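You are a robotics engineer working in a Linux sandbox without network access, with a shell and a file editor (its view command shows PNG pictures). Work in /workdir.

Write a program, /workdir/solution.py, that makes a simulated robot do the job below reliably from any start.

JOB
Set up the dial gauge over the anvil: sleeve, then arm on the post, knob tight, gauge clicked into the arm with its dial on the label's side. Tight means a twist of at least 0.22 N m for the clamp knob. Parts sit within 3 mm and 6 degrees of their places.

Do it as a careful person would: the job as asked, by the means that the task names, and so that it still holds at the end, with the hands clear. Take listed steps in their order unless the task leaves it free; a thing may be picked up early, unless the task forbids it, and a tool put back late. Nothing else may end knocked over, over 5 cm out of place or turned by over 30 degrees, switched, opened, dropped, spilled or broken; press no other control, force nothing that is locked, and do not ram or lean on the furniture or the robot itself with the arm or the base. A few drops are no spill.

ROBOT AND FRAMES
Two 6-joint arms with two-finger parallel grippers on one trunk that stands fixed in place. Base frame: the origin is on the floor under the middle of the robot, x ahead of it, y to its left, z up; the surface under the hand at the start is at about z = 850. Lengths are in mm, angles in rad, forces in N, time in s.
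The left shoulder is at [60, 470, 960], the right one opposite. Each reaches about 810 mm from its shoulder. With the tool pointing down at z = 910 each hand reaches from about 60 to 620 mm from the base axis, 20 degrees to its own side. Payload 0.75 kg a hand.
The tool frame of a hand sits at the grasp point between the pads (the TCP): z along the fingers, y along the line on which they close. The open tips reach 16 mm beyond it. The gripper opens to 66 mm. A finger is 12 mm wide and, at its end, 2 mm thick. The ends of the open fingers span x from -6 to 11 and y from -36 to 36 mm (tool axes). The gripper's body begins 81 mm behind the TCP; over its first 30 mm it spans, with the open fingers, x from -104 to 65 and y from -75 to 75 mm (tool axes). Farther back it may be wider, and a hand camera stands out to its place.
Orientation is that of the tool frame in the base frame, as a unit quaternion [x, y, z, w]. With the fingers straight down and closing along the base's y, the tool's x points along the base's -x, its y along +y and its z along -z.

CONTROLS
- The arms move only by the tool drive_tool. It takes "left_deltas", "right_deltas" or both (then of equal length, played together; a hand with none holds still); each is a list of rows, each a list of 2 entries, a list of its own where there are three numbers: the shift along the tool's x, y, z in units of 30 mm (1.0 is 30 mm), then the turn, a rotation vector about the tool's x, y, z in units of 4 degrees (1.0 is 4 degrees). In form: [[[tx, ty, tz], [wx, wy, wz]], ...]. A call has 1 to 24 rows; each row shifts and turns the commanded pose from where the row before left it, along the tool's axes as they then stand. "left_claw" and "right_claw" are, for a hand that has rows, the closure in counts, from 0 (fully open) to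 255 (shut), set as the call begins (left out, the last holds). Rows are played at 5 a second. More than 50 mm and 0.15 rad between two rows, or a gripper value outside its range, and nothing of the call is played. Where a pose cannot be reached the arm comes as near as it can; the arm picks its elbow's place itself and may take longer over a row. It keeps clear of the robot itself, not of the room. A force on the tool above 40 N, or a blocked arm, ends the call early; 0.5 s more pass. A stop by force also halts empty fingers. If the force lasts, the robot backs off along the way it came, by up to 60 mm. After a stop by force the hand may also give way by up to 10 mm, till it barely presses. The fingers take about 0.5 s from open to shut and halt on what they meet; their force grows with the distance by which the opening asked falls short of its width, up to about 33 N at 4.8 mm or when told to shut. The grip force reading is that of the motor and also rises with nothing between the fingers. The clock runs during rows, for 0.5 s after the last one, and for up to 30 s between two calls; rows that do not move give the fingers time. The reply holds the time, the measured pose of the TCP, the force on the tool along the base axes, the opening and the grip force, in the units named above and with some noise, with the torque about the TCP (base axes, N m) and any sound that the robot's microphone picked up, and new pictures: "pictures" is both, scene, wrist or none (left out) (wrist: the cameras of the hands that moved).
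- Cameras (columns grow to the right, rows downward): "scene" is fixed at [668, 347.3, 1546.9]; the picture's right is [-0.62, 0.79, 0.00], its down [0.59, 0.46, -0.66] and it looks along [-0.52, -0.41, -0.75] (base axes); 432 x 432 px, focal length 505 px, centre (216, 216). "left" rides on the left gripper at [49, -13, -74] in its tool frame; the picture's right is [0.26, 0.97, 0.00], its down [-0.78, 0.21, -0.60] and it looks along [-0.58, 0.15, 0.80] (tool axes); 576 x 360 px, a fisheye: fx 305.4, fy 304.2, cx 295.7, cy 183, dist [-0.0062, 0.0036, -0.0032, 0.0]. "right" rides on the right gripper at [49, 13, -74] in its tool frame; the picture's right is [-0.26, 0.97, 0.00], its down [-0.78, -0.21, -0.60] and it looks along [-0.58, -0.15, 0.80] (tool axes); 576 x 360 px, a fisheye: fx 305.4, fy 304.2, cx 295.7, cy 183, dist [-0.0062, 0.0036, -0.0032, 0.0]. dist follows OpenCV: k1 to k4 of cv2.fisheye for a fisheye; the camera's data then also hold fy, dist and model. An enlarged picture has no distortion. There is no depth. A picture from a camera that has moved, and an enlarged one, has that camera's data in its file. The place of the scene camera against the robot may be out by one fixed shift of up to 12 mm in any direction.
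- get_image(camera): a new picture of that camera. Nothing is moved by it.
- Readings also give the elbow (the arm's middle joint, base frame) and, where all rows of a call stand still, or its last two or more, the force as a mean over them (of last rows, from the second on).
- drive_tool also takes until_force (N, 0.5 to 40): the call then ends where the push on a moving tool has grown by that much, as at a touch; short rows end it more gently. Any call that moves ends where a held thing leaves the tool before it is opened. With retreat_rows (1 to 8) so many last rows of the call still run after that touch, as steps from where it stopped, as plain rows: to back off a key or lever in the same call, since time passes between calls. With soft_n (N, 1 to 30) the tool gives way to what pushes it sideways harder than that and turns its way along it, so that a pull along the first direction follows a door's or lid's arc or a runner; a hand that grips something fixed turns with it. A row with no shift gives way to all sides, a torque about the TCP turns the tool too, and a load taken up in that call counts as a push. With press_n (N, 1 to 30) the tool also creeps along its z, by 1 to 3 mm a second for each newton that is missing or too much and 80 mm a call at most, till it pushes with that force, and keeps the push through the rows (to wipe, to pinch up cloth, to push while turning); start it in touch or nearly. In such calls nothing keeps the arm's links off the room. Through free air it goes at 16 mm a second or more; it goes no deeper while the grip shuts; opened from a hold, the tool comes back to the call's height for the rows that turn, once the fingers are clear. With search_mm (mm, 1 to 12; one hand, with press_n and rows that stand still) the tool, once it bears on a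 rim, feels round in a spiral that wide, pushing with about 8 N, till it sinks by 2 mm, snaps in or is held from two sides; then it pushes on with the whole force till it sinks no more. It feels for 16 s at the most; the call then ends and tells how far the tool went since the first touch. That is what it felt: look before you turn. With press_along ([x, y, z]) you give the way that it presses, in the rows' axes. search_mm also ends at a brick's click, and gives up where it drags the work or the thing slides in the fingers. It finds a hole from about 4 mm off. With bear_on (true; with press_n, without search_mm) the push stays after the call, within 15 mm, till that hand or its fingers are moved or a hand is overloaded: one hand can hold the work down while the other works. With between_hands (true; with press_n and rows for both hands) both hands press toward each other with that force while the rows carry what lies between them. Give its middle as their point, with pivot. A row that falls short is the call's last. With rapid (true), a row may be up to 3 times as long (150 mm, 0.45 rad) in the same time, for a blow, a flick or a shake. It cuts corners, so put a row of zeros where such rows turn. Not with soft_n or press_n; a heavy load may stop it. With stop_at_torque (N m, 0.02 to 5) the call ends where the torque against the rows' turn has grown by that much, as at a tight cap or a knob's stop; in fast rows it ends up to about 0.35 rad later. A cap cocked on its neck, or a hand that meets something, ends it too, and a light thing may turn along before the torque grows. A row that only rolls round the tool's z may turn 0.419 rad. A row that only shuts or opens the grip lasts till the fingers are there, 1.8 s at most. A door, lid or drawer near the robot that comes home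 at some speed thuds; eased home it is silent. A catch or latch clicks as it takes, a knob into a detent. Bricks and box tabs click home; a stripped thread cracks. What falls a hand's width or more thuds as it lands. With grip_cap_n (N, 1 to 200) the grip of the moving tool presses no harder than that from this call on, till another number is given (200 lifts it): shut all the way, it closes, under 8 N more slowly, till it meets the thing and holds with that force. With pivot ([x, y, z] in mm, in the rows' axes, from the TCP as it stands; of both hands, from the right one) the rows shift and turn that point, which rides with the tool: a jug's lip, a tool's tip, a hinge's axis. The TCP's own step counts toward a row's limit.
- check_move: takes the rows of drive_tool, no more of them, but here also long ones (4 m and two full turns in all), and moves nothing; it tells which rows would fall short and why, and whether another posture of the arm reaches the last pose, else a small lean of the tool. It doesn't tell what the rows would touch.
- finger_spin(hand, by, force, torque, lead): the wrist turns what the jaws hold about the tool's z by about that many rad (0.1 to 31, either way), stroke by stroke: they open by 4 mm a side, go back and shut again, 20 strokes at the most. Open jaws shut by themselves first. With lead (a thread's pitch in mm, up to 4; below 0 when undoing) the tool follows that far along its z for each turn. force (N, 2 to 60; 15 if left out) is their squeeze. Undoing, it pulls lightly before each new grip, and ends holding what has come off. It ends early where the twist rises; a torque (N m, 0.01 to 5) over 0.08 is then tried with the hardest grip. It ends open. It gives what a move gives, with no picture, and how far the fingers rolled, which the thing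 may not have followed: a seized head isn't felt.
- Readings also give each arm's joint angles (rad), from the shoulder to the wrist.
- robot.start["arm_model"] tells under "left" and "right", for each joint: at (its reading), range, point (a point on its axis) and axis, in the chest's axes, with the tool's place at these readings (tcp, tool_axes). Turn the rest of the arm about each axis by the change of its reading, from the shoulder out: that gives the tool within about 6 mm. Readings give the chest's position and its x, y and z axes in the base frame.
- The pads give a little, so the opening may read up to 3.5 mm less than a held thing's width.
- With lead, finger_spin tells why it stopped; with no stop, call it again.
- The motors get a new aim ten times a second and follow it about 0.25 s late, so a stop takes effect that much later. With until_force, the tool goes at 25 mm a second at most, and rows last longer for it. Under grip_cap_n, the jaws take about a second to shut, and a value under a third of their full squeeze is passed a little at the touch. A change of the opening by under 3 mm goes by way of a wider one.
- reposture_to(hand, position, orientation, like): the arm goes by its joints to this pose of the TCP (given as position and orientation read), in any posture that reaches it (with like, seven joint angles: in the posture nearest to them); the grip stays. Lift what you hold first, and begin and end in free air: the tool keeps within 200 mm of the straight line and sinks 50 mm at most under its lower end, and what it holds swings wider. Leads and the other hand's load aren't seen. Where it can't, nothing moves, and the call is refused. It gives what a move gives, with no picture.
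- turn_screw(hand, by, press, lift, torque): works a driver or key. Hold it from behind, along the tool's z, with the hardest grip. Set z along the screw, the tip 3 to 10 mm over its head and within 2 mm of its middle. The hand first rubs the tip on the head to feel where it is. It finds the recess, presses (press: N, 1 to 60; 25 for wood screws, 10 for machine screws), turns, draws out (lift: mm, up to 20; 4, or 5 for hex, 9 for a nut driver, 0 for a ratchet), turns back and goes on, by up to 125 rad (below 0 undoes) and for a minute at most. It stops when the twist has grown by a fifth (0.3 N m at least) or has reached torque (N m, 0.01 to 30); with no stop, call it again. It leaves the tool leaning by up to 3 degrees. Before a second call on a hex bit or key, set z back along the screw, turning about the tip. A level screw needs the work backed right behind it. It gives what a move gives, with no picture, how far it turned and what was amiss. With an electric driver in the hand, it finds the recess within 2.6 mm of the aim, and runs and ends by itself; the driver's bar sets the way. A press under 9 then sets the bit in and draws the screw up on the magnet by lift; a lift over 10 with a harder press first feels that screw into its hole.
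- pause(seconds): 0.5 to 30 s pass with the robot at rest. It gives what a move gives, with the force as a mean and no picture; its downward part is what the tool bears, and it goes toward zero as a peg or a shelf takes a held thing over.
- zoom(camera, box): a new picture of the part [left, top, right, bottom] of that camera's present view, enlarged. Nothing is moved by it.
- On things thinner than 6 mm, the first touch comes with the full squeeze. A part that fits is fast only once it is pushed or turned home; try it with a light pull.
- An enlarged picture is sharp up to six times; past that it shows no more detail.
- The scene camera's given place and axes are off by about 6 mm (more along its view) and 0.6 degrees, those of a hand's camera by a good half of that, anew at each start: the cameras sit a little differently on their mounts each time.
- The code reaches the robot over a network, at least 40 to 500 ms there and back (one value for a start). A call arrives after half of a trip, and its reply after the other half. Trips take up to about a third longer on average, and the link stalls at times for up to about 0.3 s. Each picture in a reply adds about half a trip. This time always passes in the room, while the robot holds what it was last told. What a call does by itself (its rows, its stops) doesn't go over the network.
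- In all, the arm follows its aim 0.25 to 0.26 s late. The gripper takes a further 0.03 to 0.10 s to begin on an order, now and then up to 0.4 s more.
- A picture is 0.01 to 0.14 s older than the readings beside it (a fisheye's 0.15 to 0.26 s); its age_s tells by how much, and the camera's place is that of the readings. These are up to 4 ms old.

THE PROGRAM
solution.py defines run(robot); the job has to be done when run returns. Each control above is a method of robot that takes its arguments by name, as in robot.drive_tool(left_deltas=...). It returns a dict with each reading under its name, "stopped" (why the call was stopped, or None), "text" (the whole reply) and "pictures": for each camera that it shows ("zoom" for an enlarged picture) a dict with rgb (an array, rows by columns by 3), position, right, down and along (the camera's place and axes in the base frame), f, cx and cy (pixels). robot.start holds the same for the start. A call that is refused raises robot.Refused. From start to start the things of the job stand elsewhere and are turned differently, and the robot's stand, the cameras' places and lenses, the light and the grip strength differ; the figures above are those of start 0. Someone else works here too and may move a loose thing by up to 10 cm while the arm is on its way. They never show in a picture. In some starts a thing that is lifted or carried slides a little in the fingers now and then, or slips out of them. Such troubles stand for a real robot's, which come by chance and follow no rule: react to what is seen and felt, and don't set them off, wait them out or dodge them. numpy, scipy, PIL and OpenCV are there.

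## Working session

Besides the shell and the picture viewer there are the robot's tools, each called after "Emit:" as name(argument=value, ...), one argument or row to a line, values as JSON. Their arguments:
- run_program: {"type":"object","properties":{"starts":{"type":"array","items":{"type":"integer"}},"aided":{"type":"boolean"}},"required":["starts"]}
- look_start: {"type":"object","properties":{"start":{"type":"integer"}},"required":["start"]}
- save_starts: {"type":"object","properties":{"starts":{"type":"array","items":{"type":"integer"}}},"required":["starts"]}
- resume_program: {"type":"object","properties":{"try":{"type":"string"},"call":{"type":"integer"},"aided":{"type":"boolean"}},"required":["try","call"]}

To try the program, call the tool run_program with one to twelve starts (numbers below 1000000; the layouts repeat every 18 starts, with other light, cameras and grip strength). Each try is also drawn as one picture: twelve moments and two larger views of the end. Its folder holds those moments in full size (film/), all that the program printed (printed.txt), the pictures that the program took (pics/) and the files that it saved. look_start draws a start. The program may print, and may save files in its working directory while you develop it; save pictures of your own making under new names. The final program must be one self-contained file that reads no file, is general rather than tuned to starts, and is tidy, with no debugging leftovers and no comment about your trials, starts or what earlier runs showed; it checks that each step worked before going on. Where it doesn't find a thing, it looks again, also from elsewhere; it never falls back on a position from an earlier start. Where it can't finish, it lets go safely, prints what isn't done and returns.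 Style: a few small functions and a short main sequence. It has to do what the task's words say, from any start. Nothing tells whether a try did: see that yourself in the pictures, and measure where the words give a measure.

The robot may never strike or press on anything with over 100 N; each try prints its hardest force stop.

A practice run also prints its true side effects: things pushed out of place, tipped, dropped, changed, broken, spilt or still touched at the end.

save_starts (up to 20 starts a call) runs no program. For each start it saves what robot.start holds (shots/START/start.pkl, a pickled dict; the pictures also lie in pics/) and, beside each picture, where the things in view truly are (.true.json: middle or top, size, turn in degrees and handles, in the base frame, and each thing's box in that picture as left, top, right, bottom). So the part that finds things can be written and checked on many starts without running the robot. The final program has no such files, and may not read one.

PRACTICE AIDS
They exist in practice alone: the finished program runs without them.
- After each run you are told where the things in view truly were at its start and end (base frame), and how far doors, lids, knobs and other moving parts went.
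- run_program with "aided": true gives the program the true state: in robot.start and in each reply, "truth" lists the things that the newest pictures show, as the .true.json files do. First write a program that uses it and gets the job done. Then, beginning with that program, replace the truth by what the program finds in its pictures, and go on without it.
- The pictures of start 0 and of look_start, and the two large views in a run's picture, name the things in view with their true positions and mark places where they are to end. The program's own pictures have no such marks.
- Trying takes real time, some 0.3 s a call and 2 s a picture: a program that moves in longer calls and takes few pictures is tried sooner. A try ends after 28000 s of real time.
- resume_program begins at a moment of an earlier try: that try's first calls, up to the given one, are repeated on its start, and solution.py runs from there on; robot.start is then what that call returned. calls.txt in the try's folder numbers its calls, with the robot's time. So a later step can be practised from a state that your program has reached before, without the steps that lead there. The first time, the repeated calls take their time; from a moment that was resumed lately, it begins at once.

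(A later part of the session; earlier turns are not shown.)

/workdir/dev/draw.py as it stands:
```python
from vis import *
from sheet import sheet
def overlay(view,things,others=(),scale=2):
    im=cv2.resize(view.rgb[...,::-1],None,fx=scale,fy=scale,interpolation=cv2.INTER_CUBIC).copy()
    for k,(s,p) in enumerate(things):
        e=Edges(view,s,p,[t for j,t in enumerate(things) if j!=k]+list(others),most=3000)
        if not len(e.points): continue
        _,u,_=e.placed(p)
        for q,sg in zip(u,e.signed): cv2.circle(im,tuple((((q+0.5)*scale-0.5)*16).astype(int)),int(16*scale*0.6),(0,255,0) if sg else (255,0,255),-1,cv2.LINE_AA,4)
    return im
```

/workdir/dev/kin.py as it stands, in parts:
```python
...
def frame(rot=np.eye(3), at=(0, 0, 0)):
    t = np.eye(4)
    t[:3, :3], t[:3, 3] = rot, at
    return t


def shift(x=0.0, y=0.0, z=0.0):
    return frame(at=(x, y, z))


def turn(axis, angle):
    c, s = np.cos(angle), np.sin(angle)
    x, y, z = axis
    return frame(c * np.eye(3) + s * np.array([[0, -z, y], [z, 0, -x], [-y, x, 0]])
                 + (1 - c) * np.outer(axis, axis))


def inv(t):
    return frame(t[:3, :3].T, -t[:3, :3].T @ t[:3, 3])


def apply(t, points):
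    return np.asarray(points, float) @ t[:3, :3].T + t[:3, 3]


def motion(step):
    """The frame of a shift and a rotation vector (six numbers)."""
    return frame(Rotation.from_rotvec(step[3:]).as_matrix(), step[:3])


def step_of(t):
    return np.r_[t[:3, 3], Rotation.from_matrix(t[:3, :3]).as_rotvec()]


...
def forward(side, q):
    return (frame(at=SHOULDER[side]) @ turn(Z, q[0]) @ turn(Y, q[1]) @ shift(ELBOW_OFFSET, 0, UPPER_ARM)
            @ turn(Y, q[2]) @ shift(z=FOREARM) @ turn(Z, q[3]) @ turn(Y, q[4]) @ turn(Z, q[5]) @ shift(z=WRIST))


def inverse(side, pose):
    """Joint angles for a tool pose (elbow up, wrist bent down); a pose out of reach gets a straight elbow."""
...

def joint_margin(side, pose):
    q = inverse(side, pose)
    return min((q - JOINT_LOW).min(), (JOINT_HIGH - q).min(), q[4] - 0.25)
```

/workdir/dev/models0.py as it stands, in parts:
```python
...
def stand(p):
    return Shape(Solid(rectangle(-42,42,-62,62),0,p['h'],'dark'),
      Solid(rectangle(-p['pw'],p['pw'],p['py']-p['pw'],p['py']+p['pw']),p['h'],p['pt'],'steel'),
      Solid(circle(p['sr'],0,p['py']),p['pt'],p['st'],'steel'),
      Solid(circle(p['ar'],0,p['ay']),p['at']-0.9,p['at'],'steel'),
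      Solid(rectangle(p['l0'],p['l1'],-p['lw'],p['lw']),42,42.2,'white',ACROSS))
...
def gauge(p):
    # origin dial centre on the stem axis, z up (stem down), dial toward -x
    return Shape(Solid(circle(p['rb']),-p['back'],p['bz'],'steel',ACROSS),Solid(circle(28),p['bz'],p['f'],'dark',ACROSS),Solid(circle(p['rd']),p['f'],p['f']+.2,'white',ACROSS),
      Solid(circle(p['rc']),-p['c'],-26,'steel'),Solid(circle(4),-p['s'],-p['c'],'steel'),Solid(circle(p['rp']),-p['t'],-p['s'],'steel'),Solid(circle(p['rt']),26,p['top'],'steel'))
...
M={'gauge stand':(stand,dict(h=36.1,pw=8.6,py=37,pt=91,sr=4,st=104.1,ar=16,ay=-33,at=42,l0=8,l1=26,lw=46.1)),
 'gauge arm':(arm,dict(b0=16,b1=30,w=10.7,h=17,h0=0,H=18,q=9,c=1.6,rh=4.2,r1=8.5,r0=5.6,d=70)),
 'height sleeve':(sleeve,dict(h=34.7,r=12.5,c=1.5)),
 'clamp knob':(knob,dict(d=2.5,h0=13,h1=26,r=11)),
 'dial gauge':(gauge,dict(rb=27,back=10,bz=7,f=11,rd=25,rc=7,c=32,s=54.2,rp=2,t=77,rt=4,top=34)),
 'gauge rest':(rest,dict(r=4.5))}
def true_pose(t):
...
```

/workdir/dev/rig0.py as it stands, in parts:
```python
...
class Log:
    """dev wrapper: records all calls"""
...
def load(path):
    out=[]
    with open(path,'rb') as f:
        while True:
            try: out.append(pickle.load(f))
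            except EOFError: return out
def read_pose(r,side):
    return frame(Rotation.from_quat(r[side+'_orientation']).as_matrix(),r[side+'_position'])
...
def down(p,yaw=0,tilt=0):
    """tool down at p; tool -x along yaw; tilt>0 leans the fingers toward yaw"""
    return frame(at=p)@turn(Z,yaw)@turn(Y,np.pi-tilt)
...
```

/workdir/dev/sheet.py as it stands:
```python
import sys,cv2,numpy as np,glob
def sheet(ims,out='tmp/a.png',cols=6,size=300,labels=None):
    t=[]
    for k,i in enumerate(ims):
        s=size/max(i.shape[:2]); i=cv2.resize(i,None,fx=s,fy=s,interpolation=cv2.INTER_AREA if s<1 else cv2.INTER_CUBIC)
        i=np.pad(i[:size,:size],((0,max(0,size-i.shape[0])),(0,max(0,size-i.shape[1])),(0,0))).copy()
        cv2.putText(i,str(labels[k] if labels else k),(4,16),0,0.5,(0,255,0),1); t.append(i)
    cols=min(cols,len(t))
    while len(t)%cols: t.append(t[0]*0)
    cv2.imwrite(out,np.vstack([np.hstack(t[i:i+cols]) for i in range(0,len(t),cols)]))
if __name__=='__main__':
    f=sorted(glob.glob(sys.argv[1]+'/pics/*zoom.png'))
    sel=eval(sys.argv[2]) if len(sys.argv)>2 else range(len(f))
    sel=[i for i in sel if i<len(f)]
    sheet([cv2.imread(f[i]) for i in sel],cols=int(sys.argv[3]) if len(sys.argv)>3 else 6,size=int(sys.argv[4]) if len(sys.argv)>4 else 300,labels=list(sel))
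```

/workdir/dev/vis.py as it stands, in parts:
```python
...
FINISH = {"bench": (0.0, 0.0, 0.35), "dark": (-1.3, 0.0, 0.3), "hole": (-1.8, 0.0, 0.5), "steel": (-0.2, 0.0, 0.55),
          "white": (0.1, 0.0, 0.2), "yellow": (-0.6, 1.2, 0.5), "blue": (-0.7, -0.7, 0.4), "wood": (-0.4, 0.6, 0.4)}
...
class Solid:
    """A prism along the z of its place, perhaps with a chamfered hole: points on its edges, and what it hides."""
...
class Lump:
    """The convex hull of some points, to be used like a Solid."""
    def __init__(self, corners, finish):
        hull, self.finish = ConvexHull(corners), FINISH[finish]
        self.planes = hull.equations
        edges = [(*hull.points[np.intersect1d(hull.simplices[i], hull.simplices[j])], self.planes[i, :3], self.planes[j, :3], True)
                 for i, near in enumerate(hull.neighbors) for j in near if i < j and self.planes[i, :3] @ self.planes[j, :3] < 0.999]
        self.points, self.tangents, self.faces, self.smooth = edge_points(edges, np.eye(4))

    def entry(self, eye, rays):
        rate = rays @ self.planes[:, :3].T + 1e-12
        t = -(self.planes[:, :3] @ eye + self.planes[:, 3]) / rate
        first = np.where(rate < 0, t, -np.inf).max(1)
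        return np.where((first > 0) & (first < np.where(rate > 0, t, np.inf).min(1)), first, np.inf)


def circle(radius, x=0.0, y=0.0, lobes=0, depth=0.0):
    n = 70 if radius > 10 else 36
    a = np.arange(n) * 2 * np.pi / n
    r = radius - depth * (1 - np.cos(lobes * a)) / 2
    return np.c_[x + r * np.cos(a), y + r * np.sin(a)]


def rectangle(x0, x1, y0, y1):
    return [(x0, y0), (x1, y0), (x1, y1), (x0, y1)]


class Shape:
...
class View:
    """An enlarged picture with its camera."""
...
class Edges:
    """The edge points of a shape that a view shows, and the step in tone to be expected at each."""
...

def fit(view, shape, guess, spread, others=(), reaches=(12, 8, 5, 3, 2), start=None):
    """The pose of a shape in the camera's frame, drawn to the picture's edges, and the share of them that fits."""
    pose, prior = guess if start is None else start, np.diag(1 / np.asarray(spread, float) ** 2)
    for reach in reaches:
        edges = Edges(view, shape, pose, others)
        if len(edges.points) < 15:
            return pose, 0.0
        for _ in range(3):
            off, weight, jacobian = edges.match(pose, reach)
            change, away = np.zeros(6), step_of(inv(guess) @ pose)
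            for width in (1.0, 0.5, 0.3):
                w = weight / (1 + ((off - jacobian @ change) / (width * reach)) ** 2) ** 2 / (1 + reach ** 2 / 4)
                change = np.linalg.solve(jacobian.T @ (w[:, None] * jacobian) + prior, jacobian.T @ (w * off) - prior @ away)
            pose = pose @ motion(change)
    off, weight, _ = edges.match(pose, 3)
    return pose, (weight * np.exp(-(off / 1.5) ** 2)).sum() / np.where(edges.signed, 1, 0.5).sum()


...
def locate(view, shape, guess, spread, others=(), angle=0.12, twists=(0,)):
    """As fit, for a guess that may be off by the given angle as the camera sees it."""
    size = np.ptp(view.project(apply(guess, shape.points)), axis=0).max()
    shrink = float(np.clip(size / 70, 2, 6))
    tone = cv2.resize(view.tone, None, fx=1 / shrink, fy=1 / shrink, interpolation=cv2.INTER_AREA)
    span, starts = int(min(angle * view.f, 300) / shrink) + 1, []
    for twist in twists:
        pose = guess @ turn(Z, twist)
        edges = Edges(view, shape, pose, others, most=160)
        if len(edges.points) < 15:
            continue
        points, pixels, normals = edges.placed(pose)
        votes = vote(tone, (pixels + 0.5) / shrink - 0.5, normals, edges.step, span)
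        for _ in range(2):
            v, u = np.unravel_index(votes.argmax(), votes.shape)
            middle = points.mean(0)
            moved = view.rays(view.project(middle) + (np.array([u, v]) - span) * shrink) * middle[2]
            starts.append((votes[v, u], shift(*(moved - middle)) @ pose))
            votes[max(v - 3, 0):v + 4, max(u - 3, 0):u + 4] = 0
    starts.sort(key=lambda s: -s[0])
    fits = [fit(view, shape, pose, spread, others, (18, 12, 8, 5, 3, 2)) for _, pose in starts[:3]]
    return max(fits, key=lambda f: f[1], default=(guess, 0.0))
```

View /workdir/tmp/a.png

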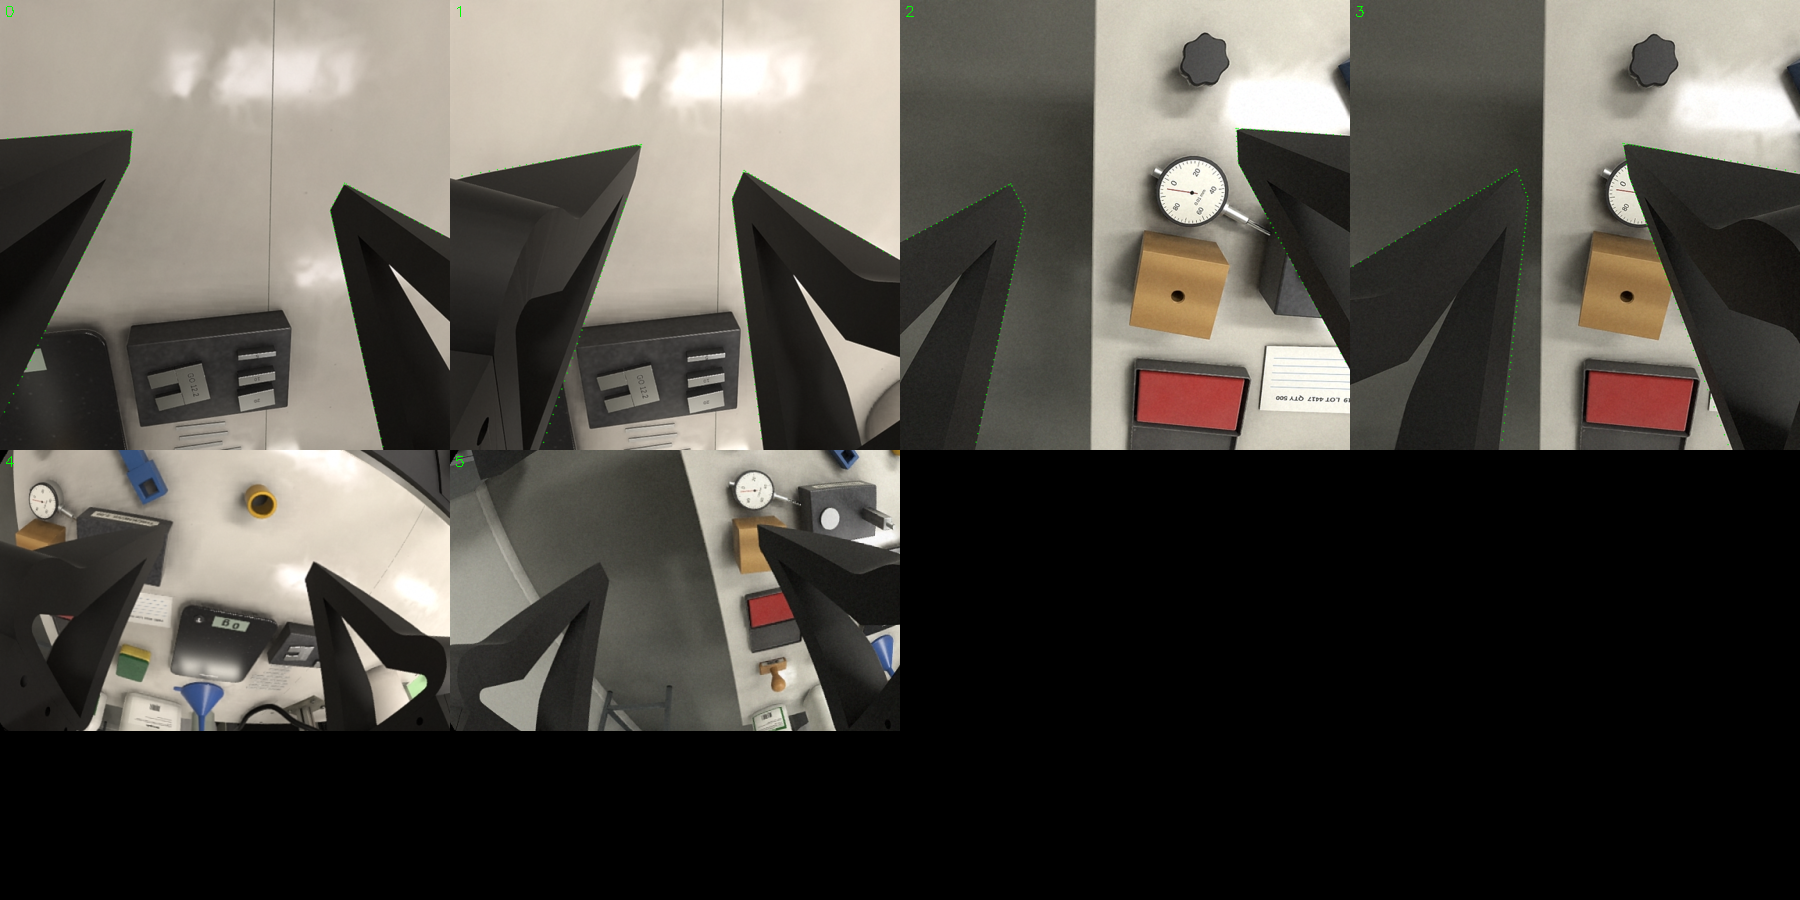

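```bash
cd /workdir; mkdir -p src; 
cat > src/a_head.py <<'E'
"""Set up the dial gauge over the anvil: sleeve, arm, clamp knob, gauge.

The things are found by fitting models of them to the edges in the hand cameras' pictures. Lengths are in mm,
angles in rad, and poses are 4 x 4 frames.
"""
from collections import namedtuple
from itertools import product

import cv2
import numpy as np
from scipy.spatial import ConvexHull, cKDTree
from scipy.spatial.transform import Rotation


class Trouble(Exception):
    """A step did not work."""


E
sed -n '4,$p' dev/kin.py > src/b_kin.py
sed -n '4,$p' dev/vis.py > src/c_vis.py
python3 - <<'E'
import re
s=open('/workdir/src/c_vis.py').read()
s=s.replace('''def fit(view, shape, guess, spread, others=(), reaches=(12, 8, 5, 3, 2), start=None):
    """The pose of a shape in the camera's frame, drawn to the picture's edges, and the share of them that fits."""
    pose, prior = guess if start is None else start, np.diag(1 / np.asarray(spread, float) ** 2)
''','''def fit(view, shape, guess, spread, others=(), reaches=(12, 8, 5, 3, 2), start=None):
    """The pose of a shape in the camera's frame, drawn to the picture's edges, and the share of them that fits.

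    The spread tells how far the guess may be out along and about the room's axes.
    """
    axes = np.kron(np.eye(2), (view.pose @ guess)[:3, :3])
    pose, prior = guess if start is None else start, axes.T @ np.diag(1 / np.square(spread)) @ axes
''')
s=s.replace('''        first = np.where(rate < 0, t, -np.inf).max(1)
        return np.where((first > 0) & (first < np.where(rate > 0, t, np.inf).min(1)), first, np.inf)
''','''        first = np.where(rate < 0, t, -np.inf).max(1)
        return np.where((first > 0) & (first < np.where(rate > 0, t, np.inf).min(1)), first, np.inf)

    def distance(self, points):
        return (points @ self.planes[:, :3].T + self.planes[:, 3]).max(1).min(initial=np.inf)
''')
s=s.replace('''        hull, self.finish = ConvexHull(corners), FINISH[finish]
        self.planes = hull.equations
''','''        hull, self.finish = ConvexHull(corners), FINISH[finish]
        self.corners, self.planes = hull.points, hull.equations
''')
s=s.replace("pose = guess @ turn(Z, twist)","pose = guess @ turn((view.pose @ guess)[2, :3], twist)")
open('/workdir/src/c_vis.py','w').write(s)
E
cat > src/d_things.py <<'E'


# ---------------------------------------------------------------- the things of the job

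BENCH = 850.0
POST, ANVIL = 38.0, -34.0
FACING = turn(Y, -np.pi / 2)

# Stand: origin under its middle, label toward -x. Arm: origin under its square hole, bar along x.
# Gauge: origin in the middle of its body, stem down, dial toward -x.
STAND = Shape(Solid(rectangle(-42, 42, -62, 62), 0, 38.2, "dark"),
              Solid(rectangle(-8.5, 8.5, POST - 8.5, POST + 8.5), 38.2, 90.8, "steel"),
              Solid(circle(4, 0, POST), 90.8, 103.3, "steel"),
              Solid(circle(16, 0, ANVIL), 43.9, 44.8, "steel"),
              Solid(rectangle(12.5, 29, -45.3, 45.3), 42, 42.2, "white", FACING))
REST = Shape(Solid(rectangle(-32, 32, -32, 32), 0, 52, "wood"), Solid(circle(4.65), 52, 52.1, "hole"))
SLEEVE = Shape(Solid(circle(17), 0, 35, "yellow", hole=circle(12.35), chamfer=1.2))
ARM = Shape(Solid(rectangle(-15.8, 30.3, -16, 16), 0, 17.6, "blue", hole=rectangle(-9.3, 9.3, -9.3, 9.3), chamfer=1.4),
            Solid(rectangle(30.3, 83, -10.9, 10.9), 0, 17.6, "blue", hole=circle(4.2, POST - ANVIL)),
            Solid(circle(8.5, POST - ANVIL), 17.6, 17.7, "yellow", hole=circle(5.6, POST - ANVIL)))
KNOB = Shape(Solid(circle(17, lobes=7, depth=2.3), 14.1, 25.6, "dark"), Solid(circle(11), 0, 14.1, "dark"))
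GAUGE = Shape(Solid(circle(27.1), -8.6, 7, "steel", FACING), Solid(circle(28), 7, 11, "dark", FACING),
              Solid(circle(25.3), 11, 11.2, "white", FACING), Solid(circle(7), -32.2, -26, "steel"),
              Solid(circle(4), -54.4, -32.2, "steel"), Solid(circle(1.55), -77.3, -54.4, "steel"),
              Solid(circle(4), 26, 33.9, "steel"))


class Thing:
    """A thing of the job: its shape, the ways to hold it, the turns that leave it alike, and where it is."""

    def __init__(self, name, shape, width=0.0, grasps=(), twins=(np.eye(4),)):
        self.name, self.shape, self.width, self.grasps, self.twins = name, shape, width, grasps, twins
        filled = np.vstack([s.points.mean(0) + k * (s.points - s.points.mean(0)) for s in shape.solids for k in (1, 0.5)])
        self.cloud = filled[np.unique(np.floor(filled / 4), axis=0, return_index=True)[1]]
        self.pose = None


Grasp = namedtuple("Grasp", "tool worth")


def from_above(place, leans, depth=0.0, flips=(0,)):
    """Tool poses that come down the z of a place and close along its y, leaning by so many degrees."""
    return [Grasp(place @ turn(Y, np.radians(180 - lean)) @ turn(Z, np.radians(flip)) @ shift(-3, 0, depth), -abs(lean) / 4)
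            for lean in leans for flip in flips]


def spins(count):
    return [turn(Z, k * 2 * np.pi / count) for k in range(count)]


def make_things():
    leans = (0, 10, -10, 18, -18, 26, -26)
    round_rim = [Grasp(g.tool, -abs(roll) / 10 + depth / 3) for roll in (0, 20, -20, 40, -40) for depth in (-10.5, -2)
                 for g in from_above(turn(X, np.radians(roll)) @ FACING, range(-30, 211, 15), depth, (0, 180))]
    return [Thing("stand", STAND), Thing("rest", REST),
            Thing("sleeve", SLEEVE, 34, from_above(shift(z=22), leans, -5), spins(24)),
            Thing("arm", ARM, 32, from_above(shift(5, 0, 11), leans, -9, (0, 180))),
            Thing("knob", KNOB, 33, from_above(shift(z=20), leans, -6), spins(24)),
            Thing("gauge", GAUGE, 56, round_rim)]
E
cat > src/e_hand.py <<'E'


# ---------------------------------------------------------------- the hands

OPEN = 66.0
PICTURE = [108, 0, 468, 360]


def finger_lumps(width, sections):
    """Both fingers between two cross-sections, each given as z, its span in x and its span outward from the pad."""
    corners = np.array([(x, width / 2 + y, z) for z, xs, ys in sections for x in xs for y in ys])
    return [Lump(corners * (1, side, 1), "dark") for side in (1, -1)]


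@lru_cache(None)
def gripper(width):
    """The finger tips, the finger roots, the body and the camera, in the tool's frame."""
    tips = finger_lumps(width, [(16, (-1.3, 9.07), (0, 0.01)), (-38, (-19.75, 18.85), (4.85, 27.2))])
    roots = finger_lumps(width, [(-32, (-18, 17), (5, 24)), (-50, (-24, 31), (6, 33)), (-81, (-24, 31), (2, 42))])
    boxes = [((-104, 65), (-75, 75), (-140, -81)), ((30, 72), (-36, 36), (-100, -66))]
    return tips + roots + [Lump(list(product(*box)), "dark") for box in boxes]


class Hand:
    """One arm. Its poses are true ones: the readings are corrected by what its camera has seen of the stand."""

    def __init__(self, robot, side):
        self.robot, self.side, self.sign = robot, side, 1 if side == "left" else -1
        self.take(robot.start)
        self.given_mount = self.mount = inv(self.read) @ View(robot.start["pictures"][side]).pose
        self.offset, self.twist = np.zeros(3), np.eye(3)
        self.held, self.grip = None, None
        self.restart()

    def take(self, reply):
        self.read = frame(Rotation.from_quat(reply[self.side + "_orientation"]).as_matrix(), reply[self.side + "_position"])
        self.width, self.reply = reply[self.side + "_width"], reply

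    def restart(self):
        """Go on from where the hand stands."""
        self.command, self.aim = self.read, inverse(self.side, self.read)
        self.anchor, self.sense, self.bias = self.aim, np.zeros(6), np.zeros(6)

    @property
    def pose(self):
        return frame(self.twist @ self.read[:3, :3], self.read[:3, 3] + self.offset)

    def learn(self, pose):
        """Take this as the true pose of the tool."""
        self.offset, self.twist = pose[:3, 3] - self.read[:3, 3], pose[:3, :3] @ self.read[:3, :3].T

    def joints(self, pose):
        return inverse(self.side, frame(self.twist.T @ pose[:3, :3], pose[:3, 3] - self.offset))

    def pose_at(self, joints):
        read = forward(self.side, joints)
        return frame(self.twist @ read[:3, :3], read[:3, 3] + self.offset)

    def row(self, joints):
        """The next row on the way to some joint angles. It leads each joint by the play that friction gives it."""
        going = joints - self.anchor
        moves = (going * self.sense > 0) | (np.abs(going) > 0.002)
        self.sense, self.anchor = np.where(moves, np.sign(going), self.sense), np.where(moves, joints, self.anchor)
        play = np.radians([0.27, 0.58 + 0.5 * joints[1], 0.45, 0.15, 0.17, 0.25])
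        before, self.command, self.aim = self.command, forward(self.side, joints + self.bias + play * self.sense), joints
        step = step_of(inv(before) @ self.command)
        return [(step[:3] / 30).tolist(), (step[3:] / np.radians(4)).tolist()]

    def drive(self, rows, opening=None, **options):
        options[self.side + "_deltas"] = rows
        if opening is not None:
            options[self.side + "_claw"] = int(round(255 * (1 - min(opening, OPEN) / OPEN)))
        self.take(self.robot.drive_tool(**options))
        return self.reply["stopped"]

    def follow(self, path, opening=None):
        for first in range(0, len(path), 24):
            stopped = self.drive([self.row(q) for q in path[first:first + 24]], opening)
            if stopped:
                self.restart()
                raise Trouble(f"the {self.side} hand was stopped: {stopped}")

    def trim(self, gain=0.8):
        """Make up for what the joints are short of their aim."""
        self.bias = self.bias + gain * (self.aim - inverse(self.side, self.read))

    def line(self, goal, stride=12.0, opening=None):
        start = self.pose_at(self.aim)
        way = step_of(inv(start) @ goal)
        count = int(max(np.linalg.norm(way[:3]) / stride, np.linalg.norm(way[3:]) / 0.07)) + 1
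        self.follow([self.joints(start @ motion(way * (k + 1) / count)) for k in range(count)], opening)

    def settle(self, goal):
        """Come to a nearby pose with each joint's play taken up the way it will turn on going down."""
        joints = self.joints(goal)
        back = np.radians([0.35, 0.5, 0.5, 0.4, 0.4, 0.4]) * np.where(self.joints(shift(z=-10) @ goal) > joints, 1, -1)
        self.follow([joints - k * back for k in (1, 1, 0.5, 0, 0)])
        self.trim(0.7)

    def lifted(self, joints, level):
        """The joint angles, with the shoulder turned back till the hand and its load are above a level."""
        points = np.vstack([lump.corners for lump in gripper(OPEN)] + ([apply(self.grip, self.held.cloud)] if self.held else []))
        while apply(self.pose_at(joints), points)[:, 2].min() < level:
            joints = joints - (0, 0.005, 0, 0, 0, 0)
        return joints

    def travel(self, goal, level, opening=None):
        """Up to a level, across by the joints, and down to the goal."""
        start, end = self.aim, self.joints(goal)
        if joint_margin(end) < 0:
            raise Trouble(f"the {self.side} hand cannot reach its goal")
        over = [self.lifted(start + (end - start) * k, level) for k in np.linspace(0, 1, 12)]
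        self.follow(self.paced([start] + over), opening)
        self.trim()
        self.follow(self.paced([over[-1], end]) + [end])
        self.trim()

    def paced(self, corners):
        """Joint angles along a path, a gentle row apart."""
        steps = np.array([step_of(inv(forward(self.side, a)) @ forward(self.side, b)) for a, b in zip(corners, corners[1:])])
        along = np.r_[0, np.cumsum(np.maximum(np.linalg.norm(steps[:, :3], axis=1) / 22, np.linalg.norm(steps[:, 3:], axis=1) / 0.11))]
        marks = np.linspace(0, along[-1], int(along[-1]) + 2)[1:]
        return list(np.array([np.interp(marks, along, q) for q in np.transpose(corners)]).T)

    def jaws(self, opening, rows=4):
        self.follow([self.aim] * rows, opening)

    def picture(self, box=PICTURE):
        view = View(self.robot.zoom(camera=self.side, box=box)["pictures"]["zoom"])
        self.read = view.pose @ inv(self.given_mount)
        view.pose = self.pose @ self.mount
        return view

    def fingers(self, count=4):
        """The fingers as the camera has them."""
        return Shape(*gripper(round(self.width))[:count]), inv(self.mount)
E
python3 - <<'E'
s=open('/workdir/src/b_kin.py').read()
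s=s.replace('''def joint_margin(side, pose):
    q = inverse(side, pose)
    return''','''def joint_margin(q):
    return''')
open('/workdir/src/b_kin.py','w').write(s)
s=open('/workdir/src/a_head.py').read().replace("from itertools","from functools import lru_cache\nfrom itertools")
open('/workdir/src/a_head.py','w').write(s)
E
cat src/[a-z]_*.py > dev/main.py; python3 - <<'E'
import sys,glob; sys.path.insert(0,'/workdir/dev')
from rig0 import load,read_pose
from draw import overlay,sheet
from main import *
L=load('runs/006_start3/log.pkl')
ims=[]
st=L[0][2]
for i,(n,k,r) in enumerate(L):
    if n=='fingers':
        w=L[i-1][2][k+'_width']; v=View(L[i+1][2]['pictures']['zoom']); g=inv(View(st['pictures'][k]).pose)@read_pose(st,k)
        if w>10:
            q,s=locate(v,Shape(*gripper(w)[:2]),g,[3,3,3,.005,.005,.005],[(Shape(*gripper(w)[2:4]),g)],angle=.08); print(k,w,s,step_of(inv(g)@q).round(2)); ims.append(overlay(v,[(Shape(*gripper(w)[:4]),q)]))
sheet(ims,cols=4,size=450)
print([(t.name,len(t.cloud),len(t.grasps)) for t in make_things()])
E
```

```text
left 66.0 0.929932752365028 [ 1.64  2.87  0.33 -0.   -0.    0.  ]
left 32.0 0.8518965990676225 [ 1.89  2.7  -0.25  0.    0.   -0.  ]
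right 66.0 0.8909847004009492 [ 2.86  0.62 -4.45  0.    0.    0.  ]
right 32.0 0.76197602922182 [ 2.89  0.61 -4.52 -0.    0.    0.  ]
[('stand', 628, 0), ('rest', 271, 0), ('sleeve', 600, 7), ('arm', 364, 14), ('knob', 272, 7), ('gauge', 530, 340)]
```

View /workdir/tmp/a.png

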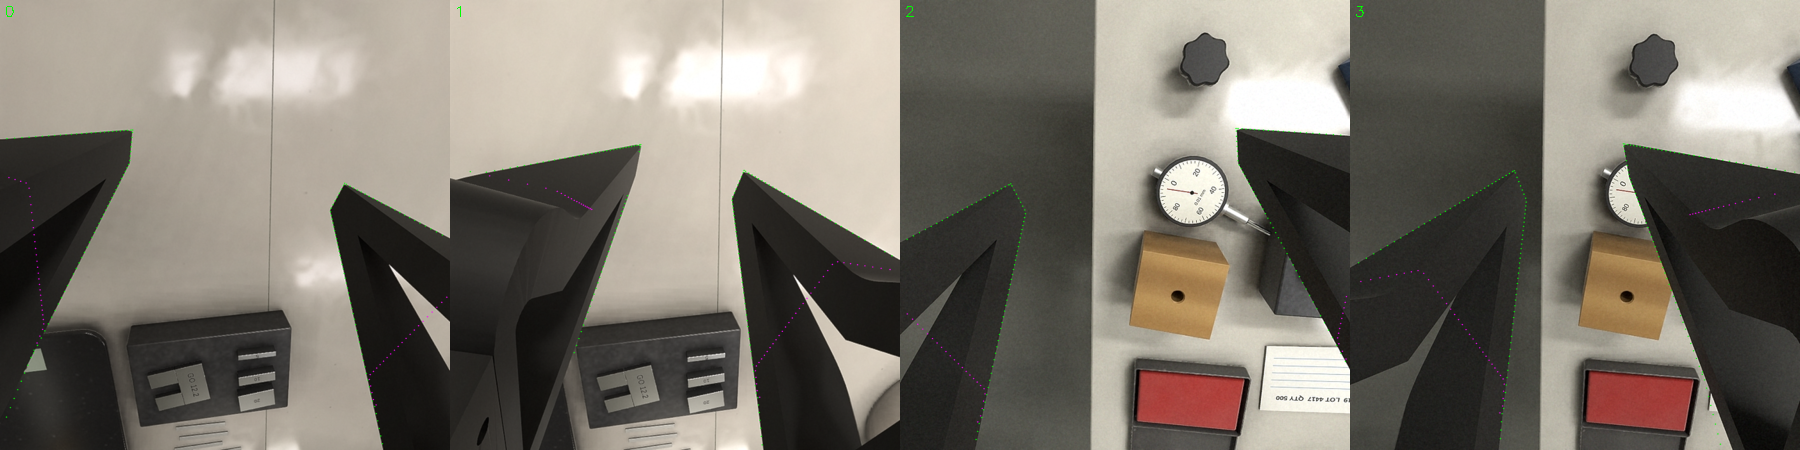

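```bash
cd /workdir; 
cat > src/f_look.py <<'E'


# ---------------------------------------------------------------- looking

FITS = 0.4


def spread(across, up, tilt, yaw):
    return np.r_[across, across, up, np.radians([tilt, tilt, yaw])]


class Cell:
    """The two hands and what is known of the bench."""

    def __init__(self, robot):
        self.hands = [Hand(robot, side) for side in ("left", "right")]
        self.things = make_things()
        self.stand, self.rest, self.sleeve, self.arm, self.knob, self.gauge = self.things
        self.clutter = np.zeros((0, 3))

    def others(self, thing):
        return [t for t in self.things if t is not thing and t.pose is not None]

    def obstacles(self, thing):
        return np.vstack([apply(t.pose, t.cloud) for t in self.others(thing)])

    def level(self, thing=None):
        """A height at which the hand passes over everything."""
        return self.obstacles(thing)[:, 2].max() + 22

    def hiders(self, hand, view, thing):
        return [(t.shape, inv(view.pose) @ t.pose) for t in self.others(thing)] + [hand.fingers()]

    def sight(self, hand, view, thing, doubt, angle):
        """Where a view shows a thing that is about where it was thought to be, or None."""
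        guess, hiders = inv(view.pose) @ thing.pose, self.hiders(hand, view, thing)
        if len(Edges(view, thing.shape, guess, hiders).points) < 60:
            return None
        pose, score = locate(view, thing.shape, guess, doubt, hiders, angle)
        return view.pose @ pose if score > FITS else None

    def look(self, hand, *wanted):
        """Take a picture and correct the hand's pose, its load's and those of the wanted things. True if all show."""
        view = hand.picture()
        if hand.held:
            hand.held.pose = hand.pose @ hand.grip
            found = self.sight(hand, view, hand.held, spread(3, 3, 4, 3), 0.1)
            if found is None:
                raise Trouble(f"the {hand.held.name} is not seen in the {hand.side} hand")
            hand.held.pose, hand.grip = found, inv(hand.pose) @ found
        found = self.sight(hand, view, self.stand, spread(6, 6, 2, 2), 0.08)
        if found is not None:
            hand.learn(self.stand.pose @ inv(found) @ hand.pose)
            view.pose = hand.pose @ hand.mount
        if hand.held:
            hand.held.pose = hand.pose @ hand.grip
        seen = found is not None or self.stand not in wanted
        for thing in wanted:
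            if thing is not self.stand:
                found = self.sight(hand, view, thing, spread(8, 3, 1.5, 5), 0.12)
                thing.pose, seen = thing.pose if found is None else found, seen and found is not None
        return seen
E
cat > src/g_plan.py <<'E'


# ---------------------------------------------------------------- choosing a hand and a grasp

Move = namedtuple("Move", "merit hand grip goal")


def opening_for(thing):
    return min(OPEN, thing.width + 18)


def clearance(tool, opening, points):
    """The least distance from the hand at a pose to some points."""
    points = apply(inv(tool), points)
    points = points[(np.abs(points - (-20, 0, -60)) < (105, 95, 100)).all(1)]
    return min(lump.distance(points) for lump in gripper(opening))


def merit(hand, tool, opening, obstacles, rise):
    """How well a hand can come down to a pose from so far above it; -inf if it can't."""
    margin = min(joint_margin(hand.joints(shift(z=z) @ tool)) for z in (0, rise))
    lowest = [apply(tool, lump.corners)[:, 2].min() - BENCH for lump in gripper(opening)]
    if margin < 0.03 or min(lowest) < 0.5 or min(lowest[2:]) < 10:
        return -np.inf
    room = min(clearance(shift(z=z) @ tool, opening, obstacles) for z in (0, rise / 2, rise))
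    return -np.inf if room < 1 else 12 * np.log(min(room, 14) / 14) + 25 * min(margin - 0.25, 0)


def best_twin(hand, thing, pose, grasp, obstacles, rise):
    """Of the poses that leave a thing alike, the one at which the hand holds it best, with its merit."""
    poses = [pose @ twin for twin in thing.twins]
    return max(((merit(hand, p @ grasp.tool, opening_for(thing), obstacles, rise), p) for p in poses), key=lambda m: m[0])


def moves(cell, thing, start, goal, rise):
    """The ways to take a thing from one pose to another with one grasp, the best first."""
    obstacles, found = cell.obstacles(thing), []
    for hand, grasp in product(cell.hands, thing.grasps):
        there, placed = best_twin(hand, thing, goal, grasp, obstacles, rise)
        if there > -np.inf:
            here, picked = best_twin(hand, thing, start, grasp, obstacles, HOVER)
            if here > -np.inf:
                found.append(Move(here + there + grasp.worth, hand, inv(grasp.tool) @ inv(picked) @ start, placed @ inv(picked) @ start))
    return sorted(found, key=lambda move: -move.merit)
E
cat > src/h_steps.py <<'E'


# ---------------------------------------------------------------- handling

HOVER = 45.0


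def park(cell, hand):
    home = frame(at=(230, 380 * hand.sign, 1080)) @ turn(Y, np.pi)
    if np.linalg.norm(hand.pose[:3, 3] - home[:3, 3]) > 40:
        hand.travel(home, cell.level())


def go(cell, hand, goal, opening=None):
    """Take a hand to a pose, with the other one out of its way."""
    for other in cell.hands:
        if other is not hand:
            park(cell, other)
    hand.travel(goal, cell.level(hand.held), opening)


def pick(cell, thing, move):
    hand = move.hand
    go(cell, hand, shift(z=HOVER) @ thing.pose @ inv(move.grip), opening_for(thing))
    for height in (24, 0):
        if not cell.look(hand, thing):
            raise Trouble(f"the {thing.name} is not where it was")
        tool = thing.pose @ inv(move.grip)
        hand.line(shift(z=24) @ tool)
        hand.settle(shift(z=24) @ tool)
    hand.line(tool, 6)
    hand.jaws(0)
    if not -5 < hand.width - thing.width < 3:
        raise Trouble(f"the fingers missed the {thing.name}")
    hand.held, hand.grip = thing, inv(hand.pose) @ thing.pose
    hand.line(shift(z=HOVER) @ tool, 8)
    cell.look(hand)


def miss(pose, goal):
    """How far a pose is to the side of a goal, and by what angle it is turned from it."""
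    return np.linalg.norm((pose - goal)[:2, 3]), np.linalg.norm(step_of(inv(goal) @ pose)[3:])


def line_up(cell, hand, goal):
    """Bring the held thing to a pose over the stand, by sight."""
    for _ in range(5):
        hand.line(goal @ inv(hand.grip))
        hand.settle(goal @ inv(hand.grip))
        if not cell.look(hand, cell.stand):
            raise Trouble("the stand is not seen")
        aside, angle = miss(hand.held.pose, goal)
        if aside < 0.7 and angle < 0.025:
            break


def release(cell, hand):
    thing = hand.held
    thing.pose = hand.pose @ hand.grip
    hand.jaws(opening_for(thing))
    hand.held = None
    hand.line(shift(z=HOVER) @ hand.pose, 8)
E
cat > dev/devrun.py <<'E'
"""dev hooks: logging, overlays, aided survey"""
import os,time,pickle,numpy as np,cv2
import main as M
from main import *
from rig0 import Log
import models0
np.set_printoptions(precision=1,suppress=True,linewidth=200,floatmode='fixed')
OUT=None; ROBOT=None
def say(*a):
    print(f'[{ROBOT.n}]',*a,file=OUT,flush=True)
NAME={id(getattr(M,n)):n.lower() for n in 'STAND REST SLEEVE ARM KNOB GAUGE'.split()}
def six(t): return step_of(t)*[1,1,1,57.3,57.3,57.3]
def hook(robot):
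    global OUT,ROBOT
    OUT=open('out.txt','w'); ROBOT=Log(robot); os.makedirs('ov',exist_ok=True)
    sight=Cell.sight; loc=M.locate; last={}
    def locate(view,shape,guess,spread,others=(),*a,**k):
        p,s=loc(view,shape,guess,spread,others,*a,**k); last['r']=(p,s,others,guess); return p,s
    M.locate=locate
    def sight2(self,hand,view,thing,*a):
        last.clear(); before=thing.pose; r=sight(self,hand,view,thing,*a)
        if last:
            p,s,others,g=last['r']; e=Edges(view,thing.shape,p,others,most=3000)
            if not hasattr(view,'ov'): view.ov=view.rgb[...,::-1].copy()
            if len(e.points):
              for q,sg in zip(e.placed(p)[1],e.signed): cv2.circle(view.ov,tuple((q*16).astype(int)),12,((0,255,0) if sg else (255,0,255)) if r is not None else (0,0,255),-1,cv2.LINE_AA,4)
            cv2.imwrite(f'ov/{ROBOT.n:03d}.jpg',view.ov)
            w=view.pose@p; d=np.r_[w[:3,3]-before[:3,3],six(w@inv(before))[3:]]
            say('  see',hand.side[0],thing.name,f'{s:.2f}',len(e.points),d,'' if r is not None else 'REJECTED')
        return r
    Cell.sight=sight2
    drive=Hand.drive
    def drive2(self,rows,opening=None,**o):
        r=drive(self,rows,opening,**o); R=self.reply; s=self.side
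        if VERBOSE[0] or r or o: say('   drive',s[0],len(rows),o or '',self.pose[:3,3],'err',self.read[:3,3]-forward(s,self.aim)[:3,3],'F',np.array(R[s+'_contact_force']),'T',R[s+'_wrist_torque'],'w',self.width,r or '',extra(R))
        return r
    Hand.drive=drive2
    return ROBOT
VERBOSE=[True]
def extra(R):
    return ' | '.join(l for l in R['text'].split('\n') if not l.startswith(('left','right','t:','chest','truth')))[:400]
def truth_survey(cell,truth):
    key={'gauge stand':'stand','gauge rest':'rest','height sleeve':'sleeve','gauge arm':'arm','clamp knob':'knob','dial gauge':'gauge'}
    for t in truth:
        if t['name'] in key: getattr(cell,key[t['name']]).pose=models0.true_pose(t)
    cell.stand.pose=cell.stand.pose.copy(); cell.stand.pose[2,3]=850
    for h in cell.hands: park(cell,h)
    c=cell.stand.pose[:3,3]
    for h in cell.hands:
        go(cell,h,frame(at=(c[0]-110,c[1]+h.sign*40,1040))@turn(Z,-h.sign*.25)@turn(Y,np.pi))
        v=h.picture(); g=inv(h.mount)
        p,s=locate(v,Shape(*gripper(66)[:2]),g,spread(3,3,.3,.3),[(Shape(*gripper(66)[2:4]),g)],.1); h.mount=inv(p); v.pose=h.pose@h.mount
        say('mount',h.side,s,six(inv(g)@p))
        f=cell.sight(h,v,cell.stand,spread(20,20,5,5),.22); h.learn(cell.stand.pose@inv(f)@h.pose); cell.look(h); say('hand',h.offset,six(frame(h.twist))[3:])
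def all_truth(start):
    import json,glob
    d={}
    for f in glob.glob(f'/workdir/shots/{start%18}/pics/*.true.json'):
        j=json.load(open(f)); j=j if isinstance(j,list) else j.get('things',j.get('truth'))
        for t in j: d[t['name']]=t
    return list(d.values())
def start_no(): return int(os.getcwd().split('start')[-1])
E
cat > solution.py <<'E'
import sys; sys.path.insert(0,'/workdir/dev')
import devrun
from devrun import *
def run(robot):
    robot=hook(robot); cell=Cell(robot)
    truth_survey(cell,all_truth(start_no()))
    S=cell.stand.pose
    for thing,goal,mouth in [(cell.sleeve,S@shift(0,POST,39),52),(cell.arm,S@shift(0,POST,74)@turn(Z,-np.pi/2),17),(cell.knob,S@shift(0,POST,92),13)]:
        t=time.time(); ms=moves(cell,thing,thing.pose,goal,mouth+HOVER); say(thing.name,len(ms),time.time()-t,[(round(m.merit,1),m.hand.side) for m in ms[:5]])
        m=ms[0]; h=m.hand; pick(cell,thing,m)
        go(cell,h,shift(z=mouth+35)@m.goal@inv(h.grip)); cell.look(h,cell.stand)
        line_up(cell,h,shift(z=mouth+4)@m.goal); say('lined',six(inv(m.goal)@thing.pose))
        if thing is cell.knob: break
        for z in (mouth-6,mouth-12,4,-3):
            h.line(shift(z=z)@m.goal@inv(h.grip),4); say('at',z,six(inv(m.goal)@h.pose@h.grip))
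        cell.look(h); say('seen',six(inv(m.goal)@thing.pose))
        release(cell,h); cell.look(h,thing); say('after',six(inv(m.goal)@thing.pose))
    for z in (mouth,mouth-3):
        h.line(shift(z=z)@m.goal@inv(h.grip),2); say('at',z,six(inv(m.goal)@h.pose@h.grip))
    cell.look(h); say('seen',six(inv(m.goal)@thing.pose),'tool',h.pose[:3,2]*100)
    for i in range(4):
        r=robot.finger_spin(hand=h.side,by=6.28,force=25,torque=0.3,lead=1.25); h.take(r); say(h.pose[:3,3],r['stopped'],extra(r))
        h.held=None; cell.look(h,thing); say('seen',six(inv(m.goal)@thing.pose))
E
cat src/[a-z]_*.py > dev/main.py; python3 - <<'E'
import sys,time; sys.path.insert(0,'/workdir/dev')
from devrun import *
class R: pass
for s in range(18):
    r=R(); r.start=pickle.load(open(f'shots/{s}/start.pkl','rb')); cell=Cell(r)
    key={'gauge stand':'stand','gauge rest':'rest','height sleeve':'sleeve','gauge arm':'arm','clamp knob':'knob','dial gauge':'gauge'}
    for t in all_truth(s):
        if t['name'] in key: getattr(cell,key[t['name']]).pose=models0.true_pose(t)
    if any(t.pose is None for t in cell.things): print(s,[t.name for t in cell.things if t.pose is None]); continue
    S=cell.stand.pose; o=[]; t=time.time()
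    for thing,goal,mouth in [(cell.sleeve,S@shift(0,POST,39),52),(cell.arm,S@shift(0,POST,74)@turn(Z,-np.pi/2),17),(cell.knob,S@shift(0,POST,92),13),(cell.gauge,S@shift(0,ANVIL,124),48)]:
        ms=moves(cell,thing,thing.pose,goal,mouth+25); thing.pose=goal
        o.append(f"{thing.name} {len(ms)} "+(f"{ms[0].merit:.0f} {ms[0].hand.side[0]} {np.degrees(np.arccos(-(ms[0].goal@inv(ms[0].grip))[2,2])):.0f}" if ms else '-'))
    print(s,' | '.join(o),round(time.time()-t,1))
E
```

```text
0 sleeve 7 0 l 0 | arm 5 -28 l 0 | knob 7 -7 l 10 | gauge 0 - 1.0
1 sleeve 0 - | arm 4 -7 r 0 | knob 7 -5 r 0 | gauge 0 - 0.5
2 sleeve 7 -4 r 18 | arm 9 -7 r 0 | knob 9 -6 r 0 | gauge 0 - 0.7
3 sleeve 10 -4 l 10 | arm 6 -12 r 18 | knob 6 -9 r 18 | gauge 4 -12 r 79 0.7
4 sleeve 10 -0 r 0 | arm 0 - | knob 9 -6 r 0 | gauge 22 -4 r 60 0.8
5 sleeve 7 0 l 0 | arm 9 -8 l 0 | knob 7 -4 l 0 | gauge 35 -4 r 60 0.8
6 sleeve 7 0 l 0 | arm 12 -7 l 0 | knob 7 -7 l 10 | gauge 0 - 0.6
7 sleeve 7 0 l 0 | arm 4 -7 l 0 | knob 5 -12 l 26 | gauge 41 -4 l 60 0.7
8 sleeve 8 -6 l 26 | arm 2 -13 l 26 | knob 4 -13 r 26 | gauge 4 -10 r 79 0.5
9 sleeve 7 0 l 0 | arm 6 -7 l 0 | knob 7 -4 l 0 | gauge 3 -6 l 105 0.8
10 sleeve 5 -6 l 26 | arm 0 - | knob 5 -12 l 26 | gauge 0 - 0.5
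11 sleeve 3 -6 l 26 | arm 8 -7 r 0 | knob 9 -6 r 0 | gauge 2 -38 l 67 0.7
12 sleeve 12 -4 l 10 | arm 5 -12 l 18 | knob 7 -9 r 18 | gauge 0 - 0.7
13 sleeve 6 -6 r 26 | arm 2 -13 l 26 | knob 4 -12 l 26 | gauge 14 -6 r 90 0.5
14 sleeve 8 -4 r 18 | arm 6 -11 r 10 | knob 8 -10 l 18 | gauge 0 - 0.7
15 sleeve 7 0 l 0 | arm 12 -7 l 0 | knob 7 -8 l 10 | gauge 32 -4 l 60 0.9
16 sleeve 7 -0 r 0 | arm 2 -13 l 26 | knob 9 -6 r 0 | gauge 11 -10 r 62 0.7
17 sleeve 0 - | arm 0 - | knob 6 -10 r 18 | gauge 13 -4 r 90 0.5
```

Emit:
run_program(
  starts=[15],
  aided=true,
)

```text
start 15: the program crashed; ended at 17 s after 10 calls; force stops 0; side effects: none; picture: runs/010_start15/film.png
truly, at the start (base frame, mm): height sleeve middle [371.0, 63.0, 867.0], turned -141.0 degrees; gauge arm middle [348.0, 270.0, 859.0], turned -124.0 degrees; clamp knob middle [453.0, 228.0, 863.0], turned 146.0 degrees; dial gauge middle [352.0, -59.0, 860.0], turned 58.0 degrees; gauge rest middle [440.0, -20.0, 876.0], turned -90.0 degrees; gauge stand middle [455.0, 115.0, 902.0], turned -90.0 degrees; parts scale tare button middle [564.0, 245.0, 869.0], slid to -0.0 (shut 0.0, open 2.0); ink pad middle [650.0, 0.0, 858.0], turned -90.0 degrees; lot card middle [585.0, 135.0, 851.0], turned -86.0 degrees; gap gauge middle [600.0, 448.0, 882.0], turned -82.0 degrees; gauge block middle [570.0, 520.0, 884.0], turned -90.0 degrees
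truly, at the end (base frame, mm): height sleeve middle [371.0, 63.0, 867.0], turned -141.0 degrees; gauge arm middle [348.0, 270.0, 859.0], turned -124.0 degrees; clamp knob middle [453.0, 228.0, 863.0], turned 146.0 degrees; dial gauge middle [352.0, -59.0, 860.0], turned 58.0 degrees; gauge stand middle [455.0, 115.0, 902.0], turned -90.0 degrees; gauge block middle [570.0, 520.0, 884.0], turned -90.0 degrees; parts scale tare button middle [564.0, 245.0, 869.0], slid to -0.0 (shut 0.0, open 2.0); gap gauge middle [600.0, 448.0, 882.0], turned -82.0 degrees; gauge block middle [597.0, 520.0, 884.0], turned -87.0 degrees; granite surface plate middle [600.0, 480.0, 865.0], turned -90.0 degrees
truly, parts that move: parts scale tare button slides from 0 (shut) to 2 (open) mm: -0 at the start, -0 to -0 on the way, -0 at the end
Traceback (most recent call last):
  File "solution.py", line 6, in run
    truth_survey(cell,all_truth(start_no()))
    ~~~~~~~~~~~~^^^^^^^^^^^^^^^^^^^^^^^^^^^^
  File "/workdir/dev/devrun.py", line 50, in truth_survey
    go(cell,h,frame(at=(c[0]-110,c[1]+h.sign*40,1040))@turn(Z,-h.sign*.25)@turn(Y,np.pi))
    ~~^^^^^^^^^^^^^^^^^^^^^^^^^^^^^^^^^^^^^^^^^^^^^^^^^^^^^^^^^^^^^^^^^^^^^^^^^^^^^^^^^^^
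  File "/workdir/dev/main.py", line 667, in go
    hand.travel(goal, cell.level(hand.held), opening)
    ~~~~~~~~~~~^^^^^^^^^^^^^^^^^^^^^^^^^^^^^^^^^^^^^^
  File "/workdir/dev/main.py", line 517, in travel
    raise Trouble(f"the {self.side} hand cannot reach its goal")
main.Trouble: the right hand cannot reach its goal
```

```bash
cd /workdir; cut -c1-330 runs/010*/out.txt
```

```text
[1]    drive l 6  [ 230.4  380.2 1080.8] err [0.4 0.2 0.8] F [ 2.5 -2.2  3.2] T [0.08, 0.03, 0.11] w 65.9  
[2]    drive l 2  [ 229.6  380.3 1079.8] err [-0.4  0.3 -0.2] F [ 2.8 -3.5  2.8] T [0.01, -0.08, 0.12] w 65.9  
[3]    drive r 18  [ 228.6 -382.7 1079.9] err [-1.4 -2.7 -0.1] F [2.6 2.5 3.0] T [-0.12, 0.02, -0.07] w 65.9  
[4]    drive r 2  [ 228.8 -382.3 1079.9] err [-1.2 -2.3 -0.1] F [ 1.9 -0.8  1.6] T [0.01, 0.09, 0.09] w 65.9  
[5]    drive l 13  [ 342.5  153.6 1034.3] err [-2.5 -1.4 -5.7] F [-5.4  5.9 -2.6] T [0.05, 0.11, -0.1] w 65.9  
[6]    drive l 2  [ 343.9  152.0 1036.0] err [-1.1 -3.0 -4.0] F [-4.6  2.6 -2.5] T [0.09, -0.03, 0.08] w 65.9  
[7] mount left 0.8450133526667545 [ 0.9 -0.2  0.6  0.1  0.1 -0.3]
[7]   see l stand 0.77 702 [-8.4 -6.3 -0.8 -4.8  2.3  5.7] 
[8]   see l stand 0.77 702 [-0.1 -0.0 -0.0 -0.0  0.1  0.0] 
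[8] hand [ 4.8  1.2 -0.1] [ 4.8 -2.4 -5.7]
[9]    drive l 13  [ 227.5  380.7 1084.1] err [-2.5  0.7  4.1] F [ 3.6 -1.9  3.0] T [0.0, -0.11, 0.02] w 65.9  
[10]    drive l 2  [ 227.8  381.8 1082.4] err [-2.2  1.8  2.4] F [ 0.2 -2.2  2.5] T [0.03, 0.09, 0.03] w 65.9  
```

```bash
cd /workdir; sed -i 's/frame(at=(c\[0\]-110,c\[1\]+h.sign\*40,1040))@turn(Z,-h.sign\*.25)/frame(at=(c[0]-150,h.sign*max(h.sign*c[1]+40,10),1040))@turn(Z,-h.sign*(.25+.5*(h.sign*c[1]<-30)))/' dev/devrun.py; grep -n "go(cell" dev/devrun.py
```

```text
50:        go(cell,h,frame(at=(c[0]-150,h.sign*max(h.sign*c[1]+40,10),1040))@turn(Z,-h.sign*(.25+.5*(h.sign*c[1]<-30)))@turn(Y,np.pi))
```

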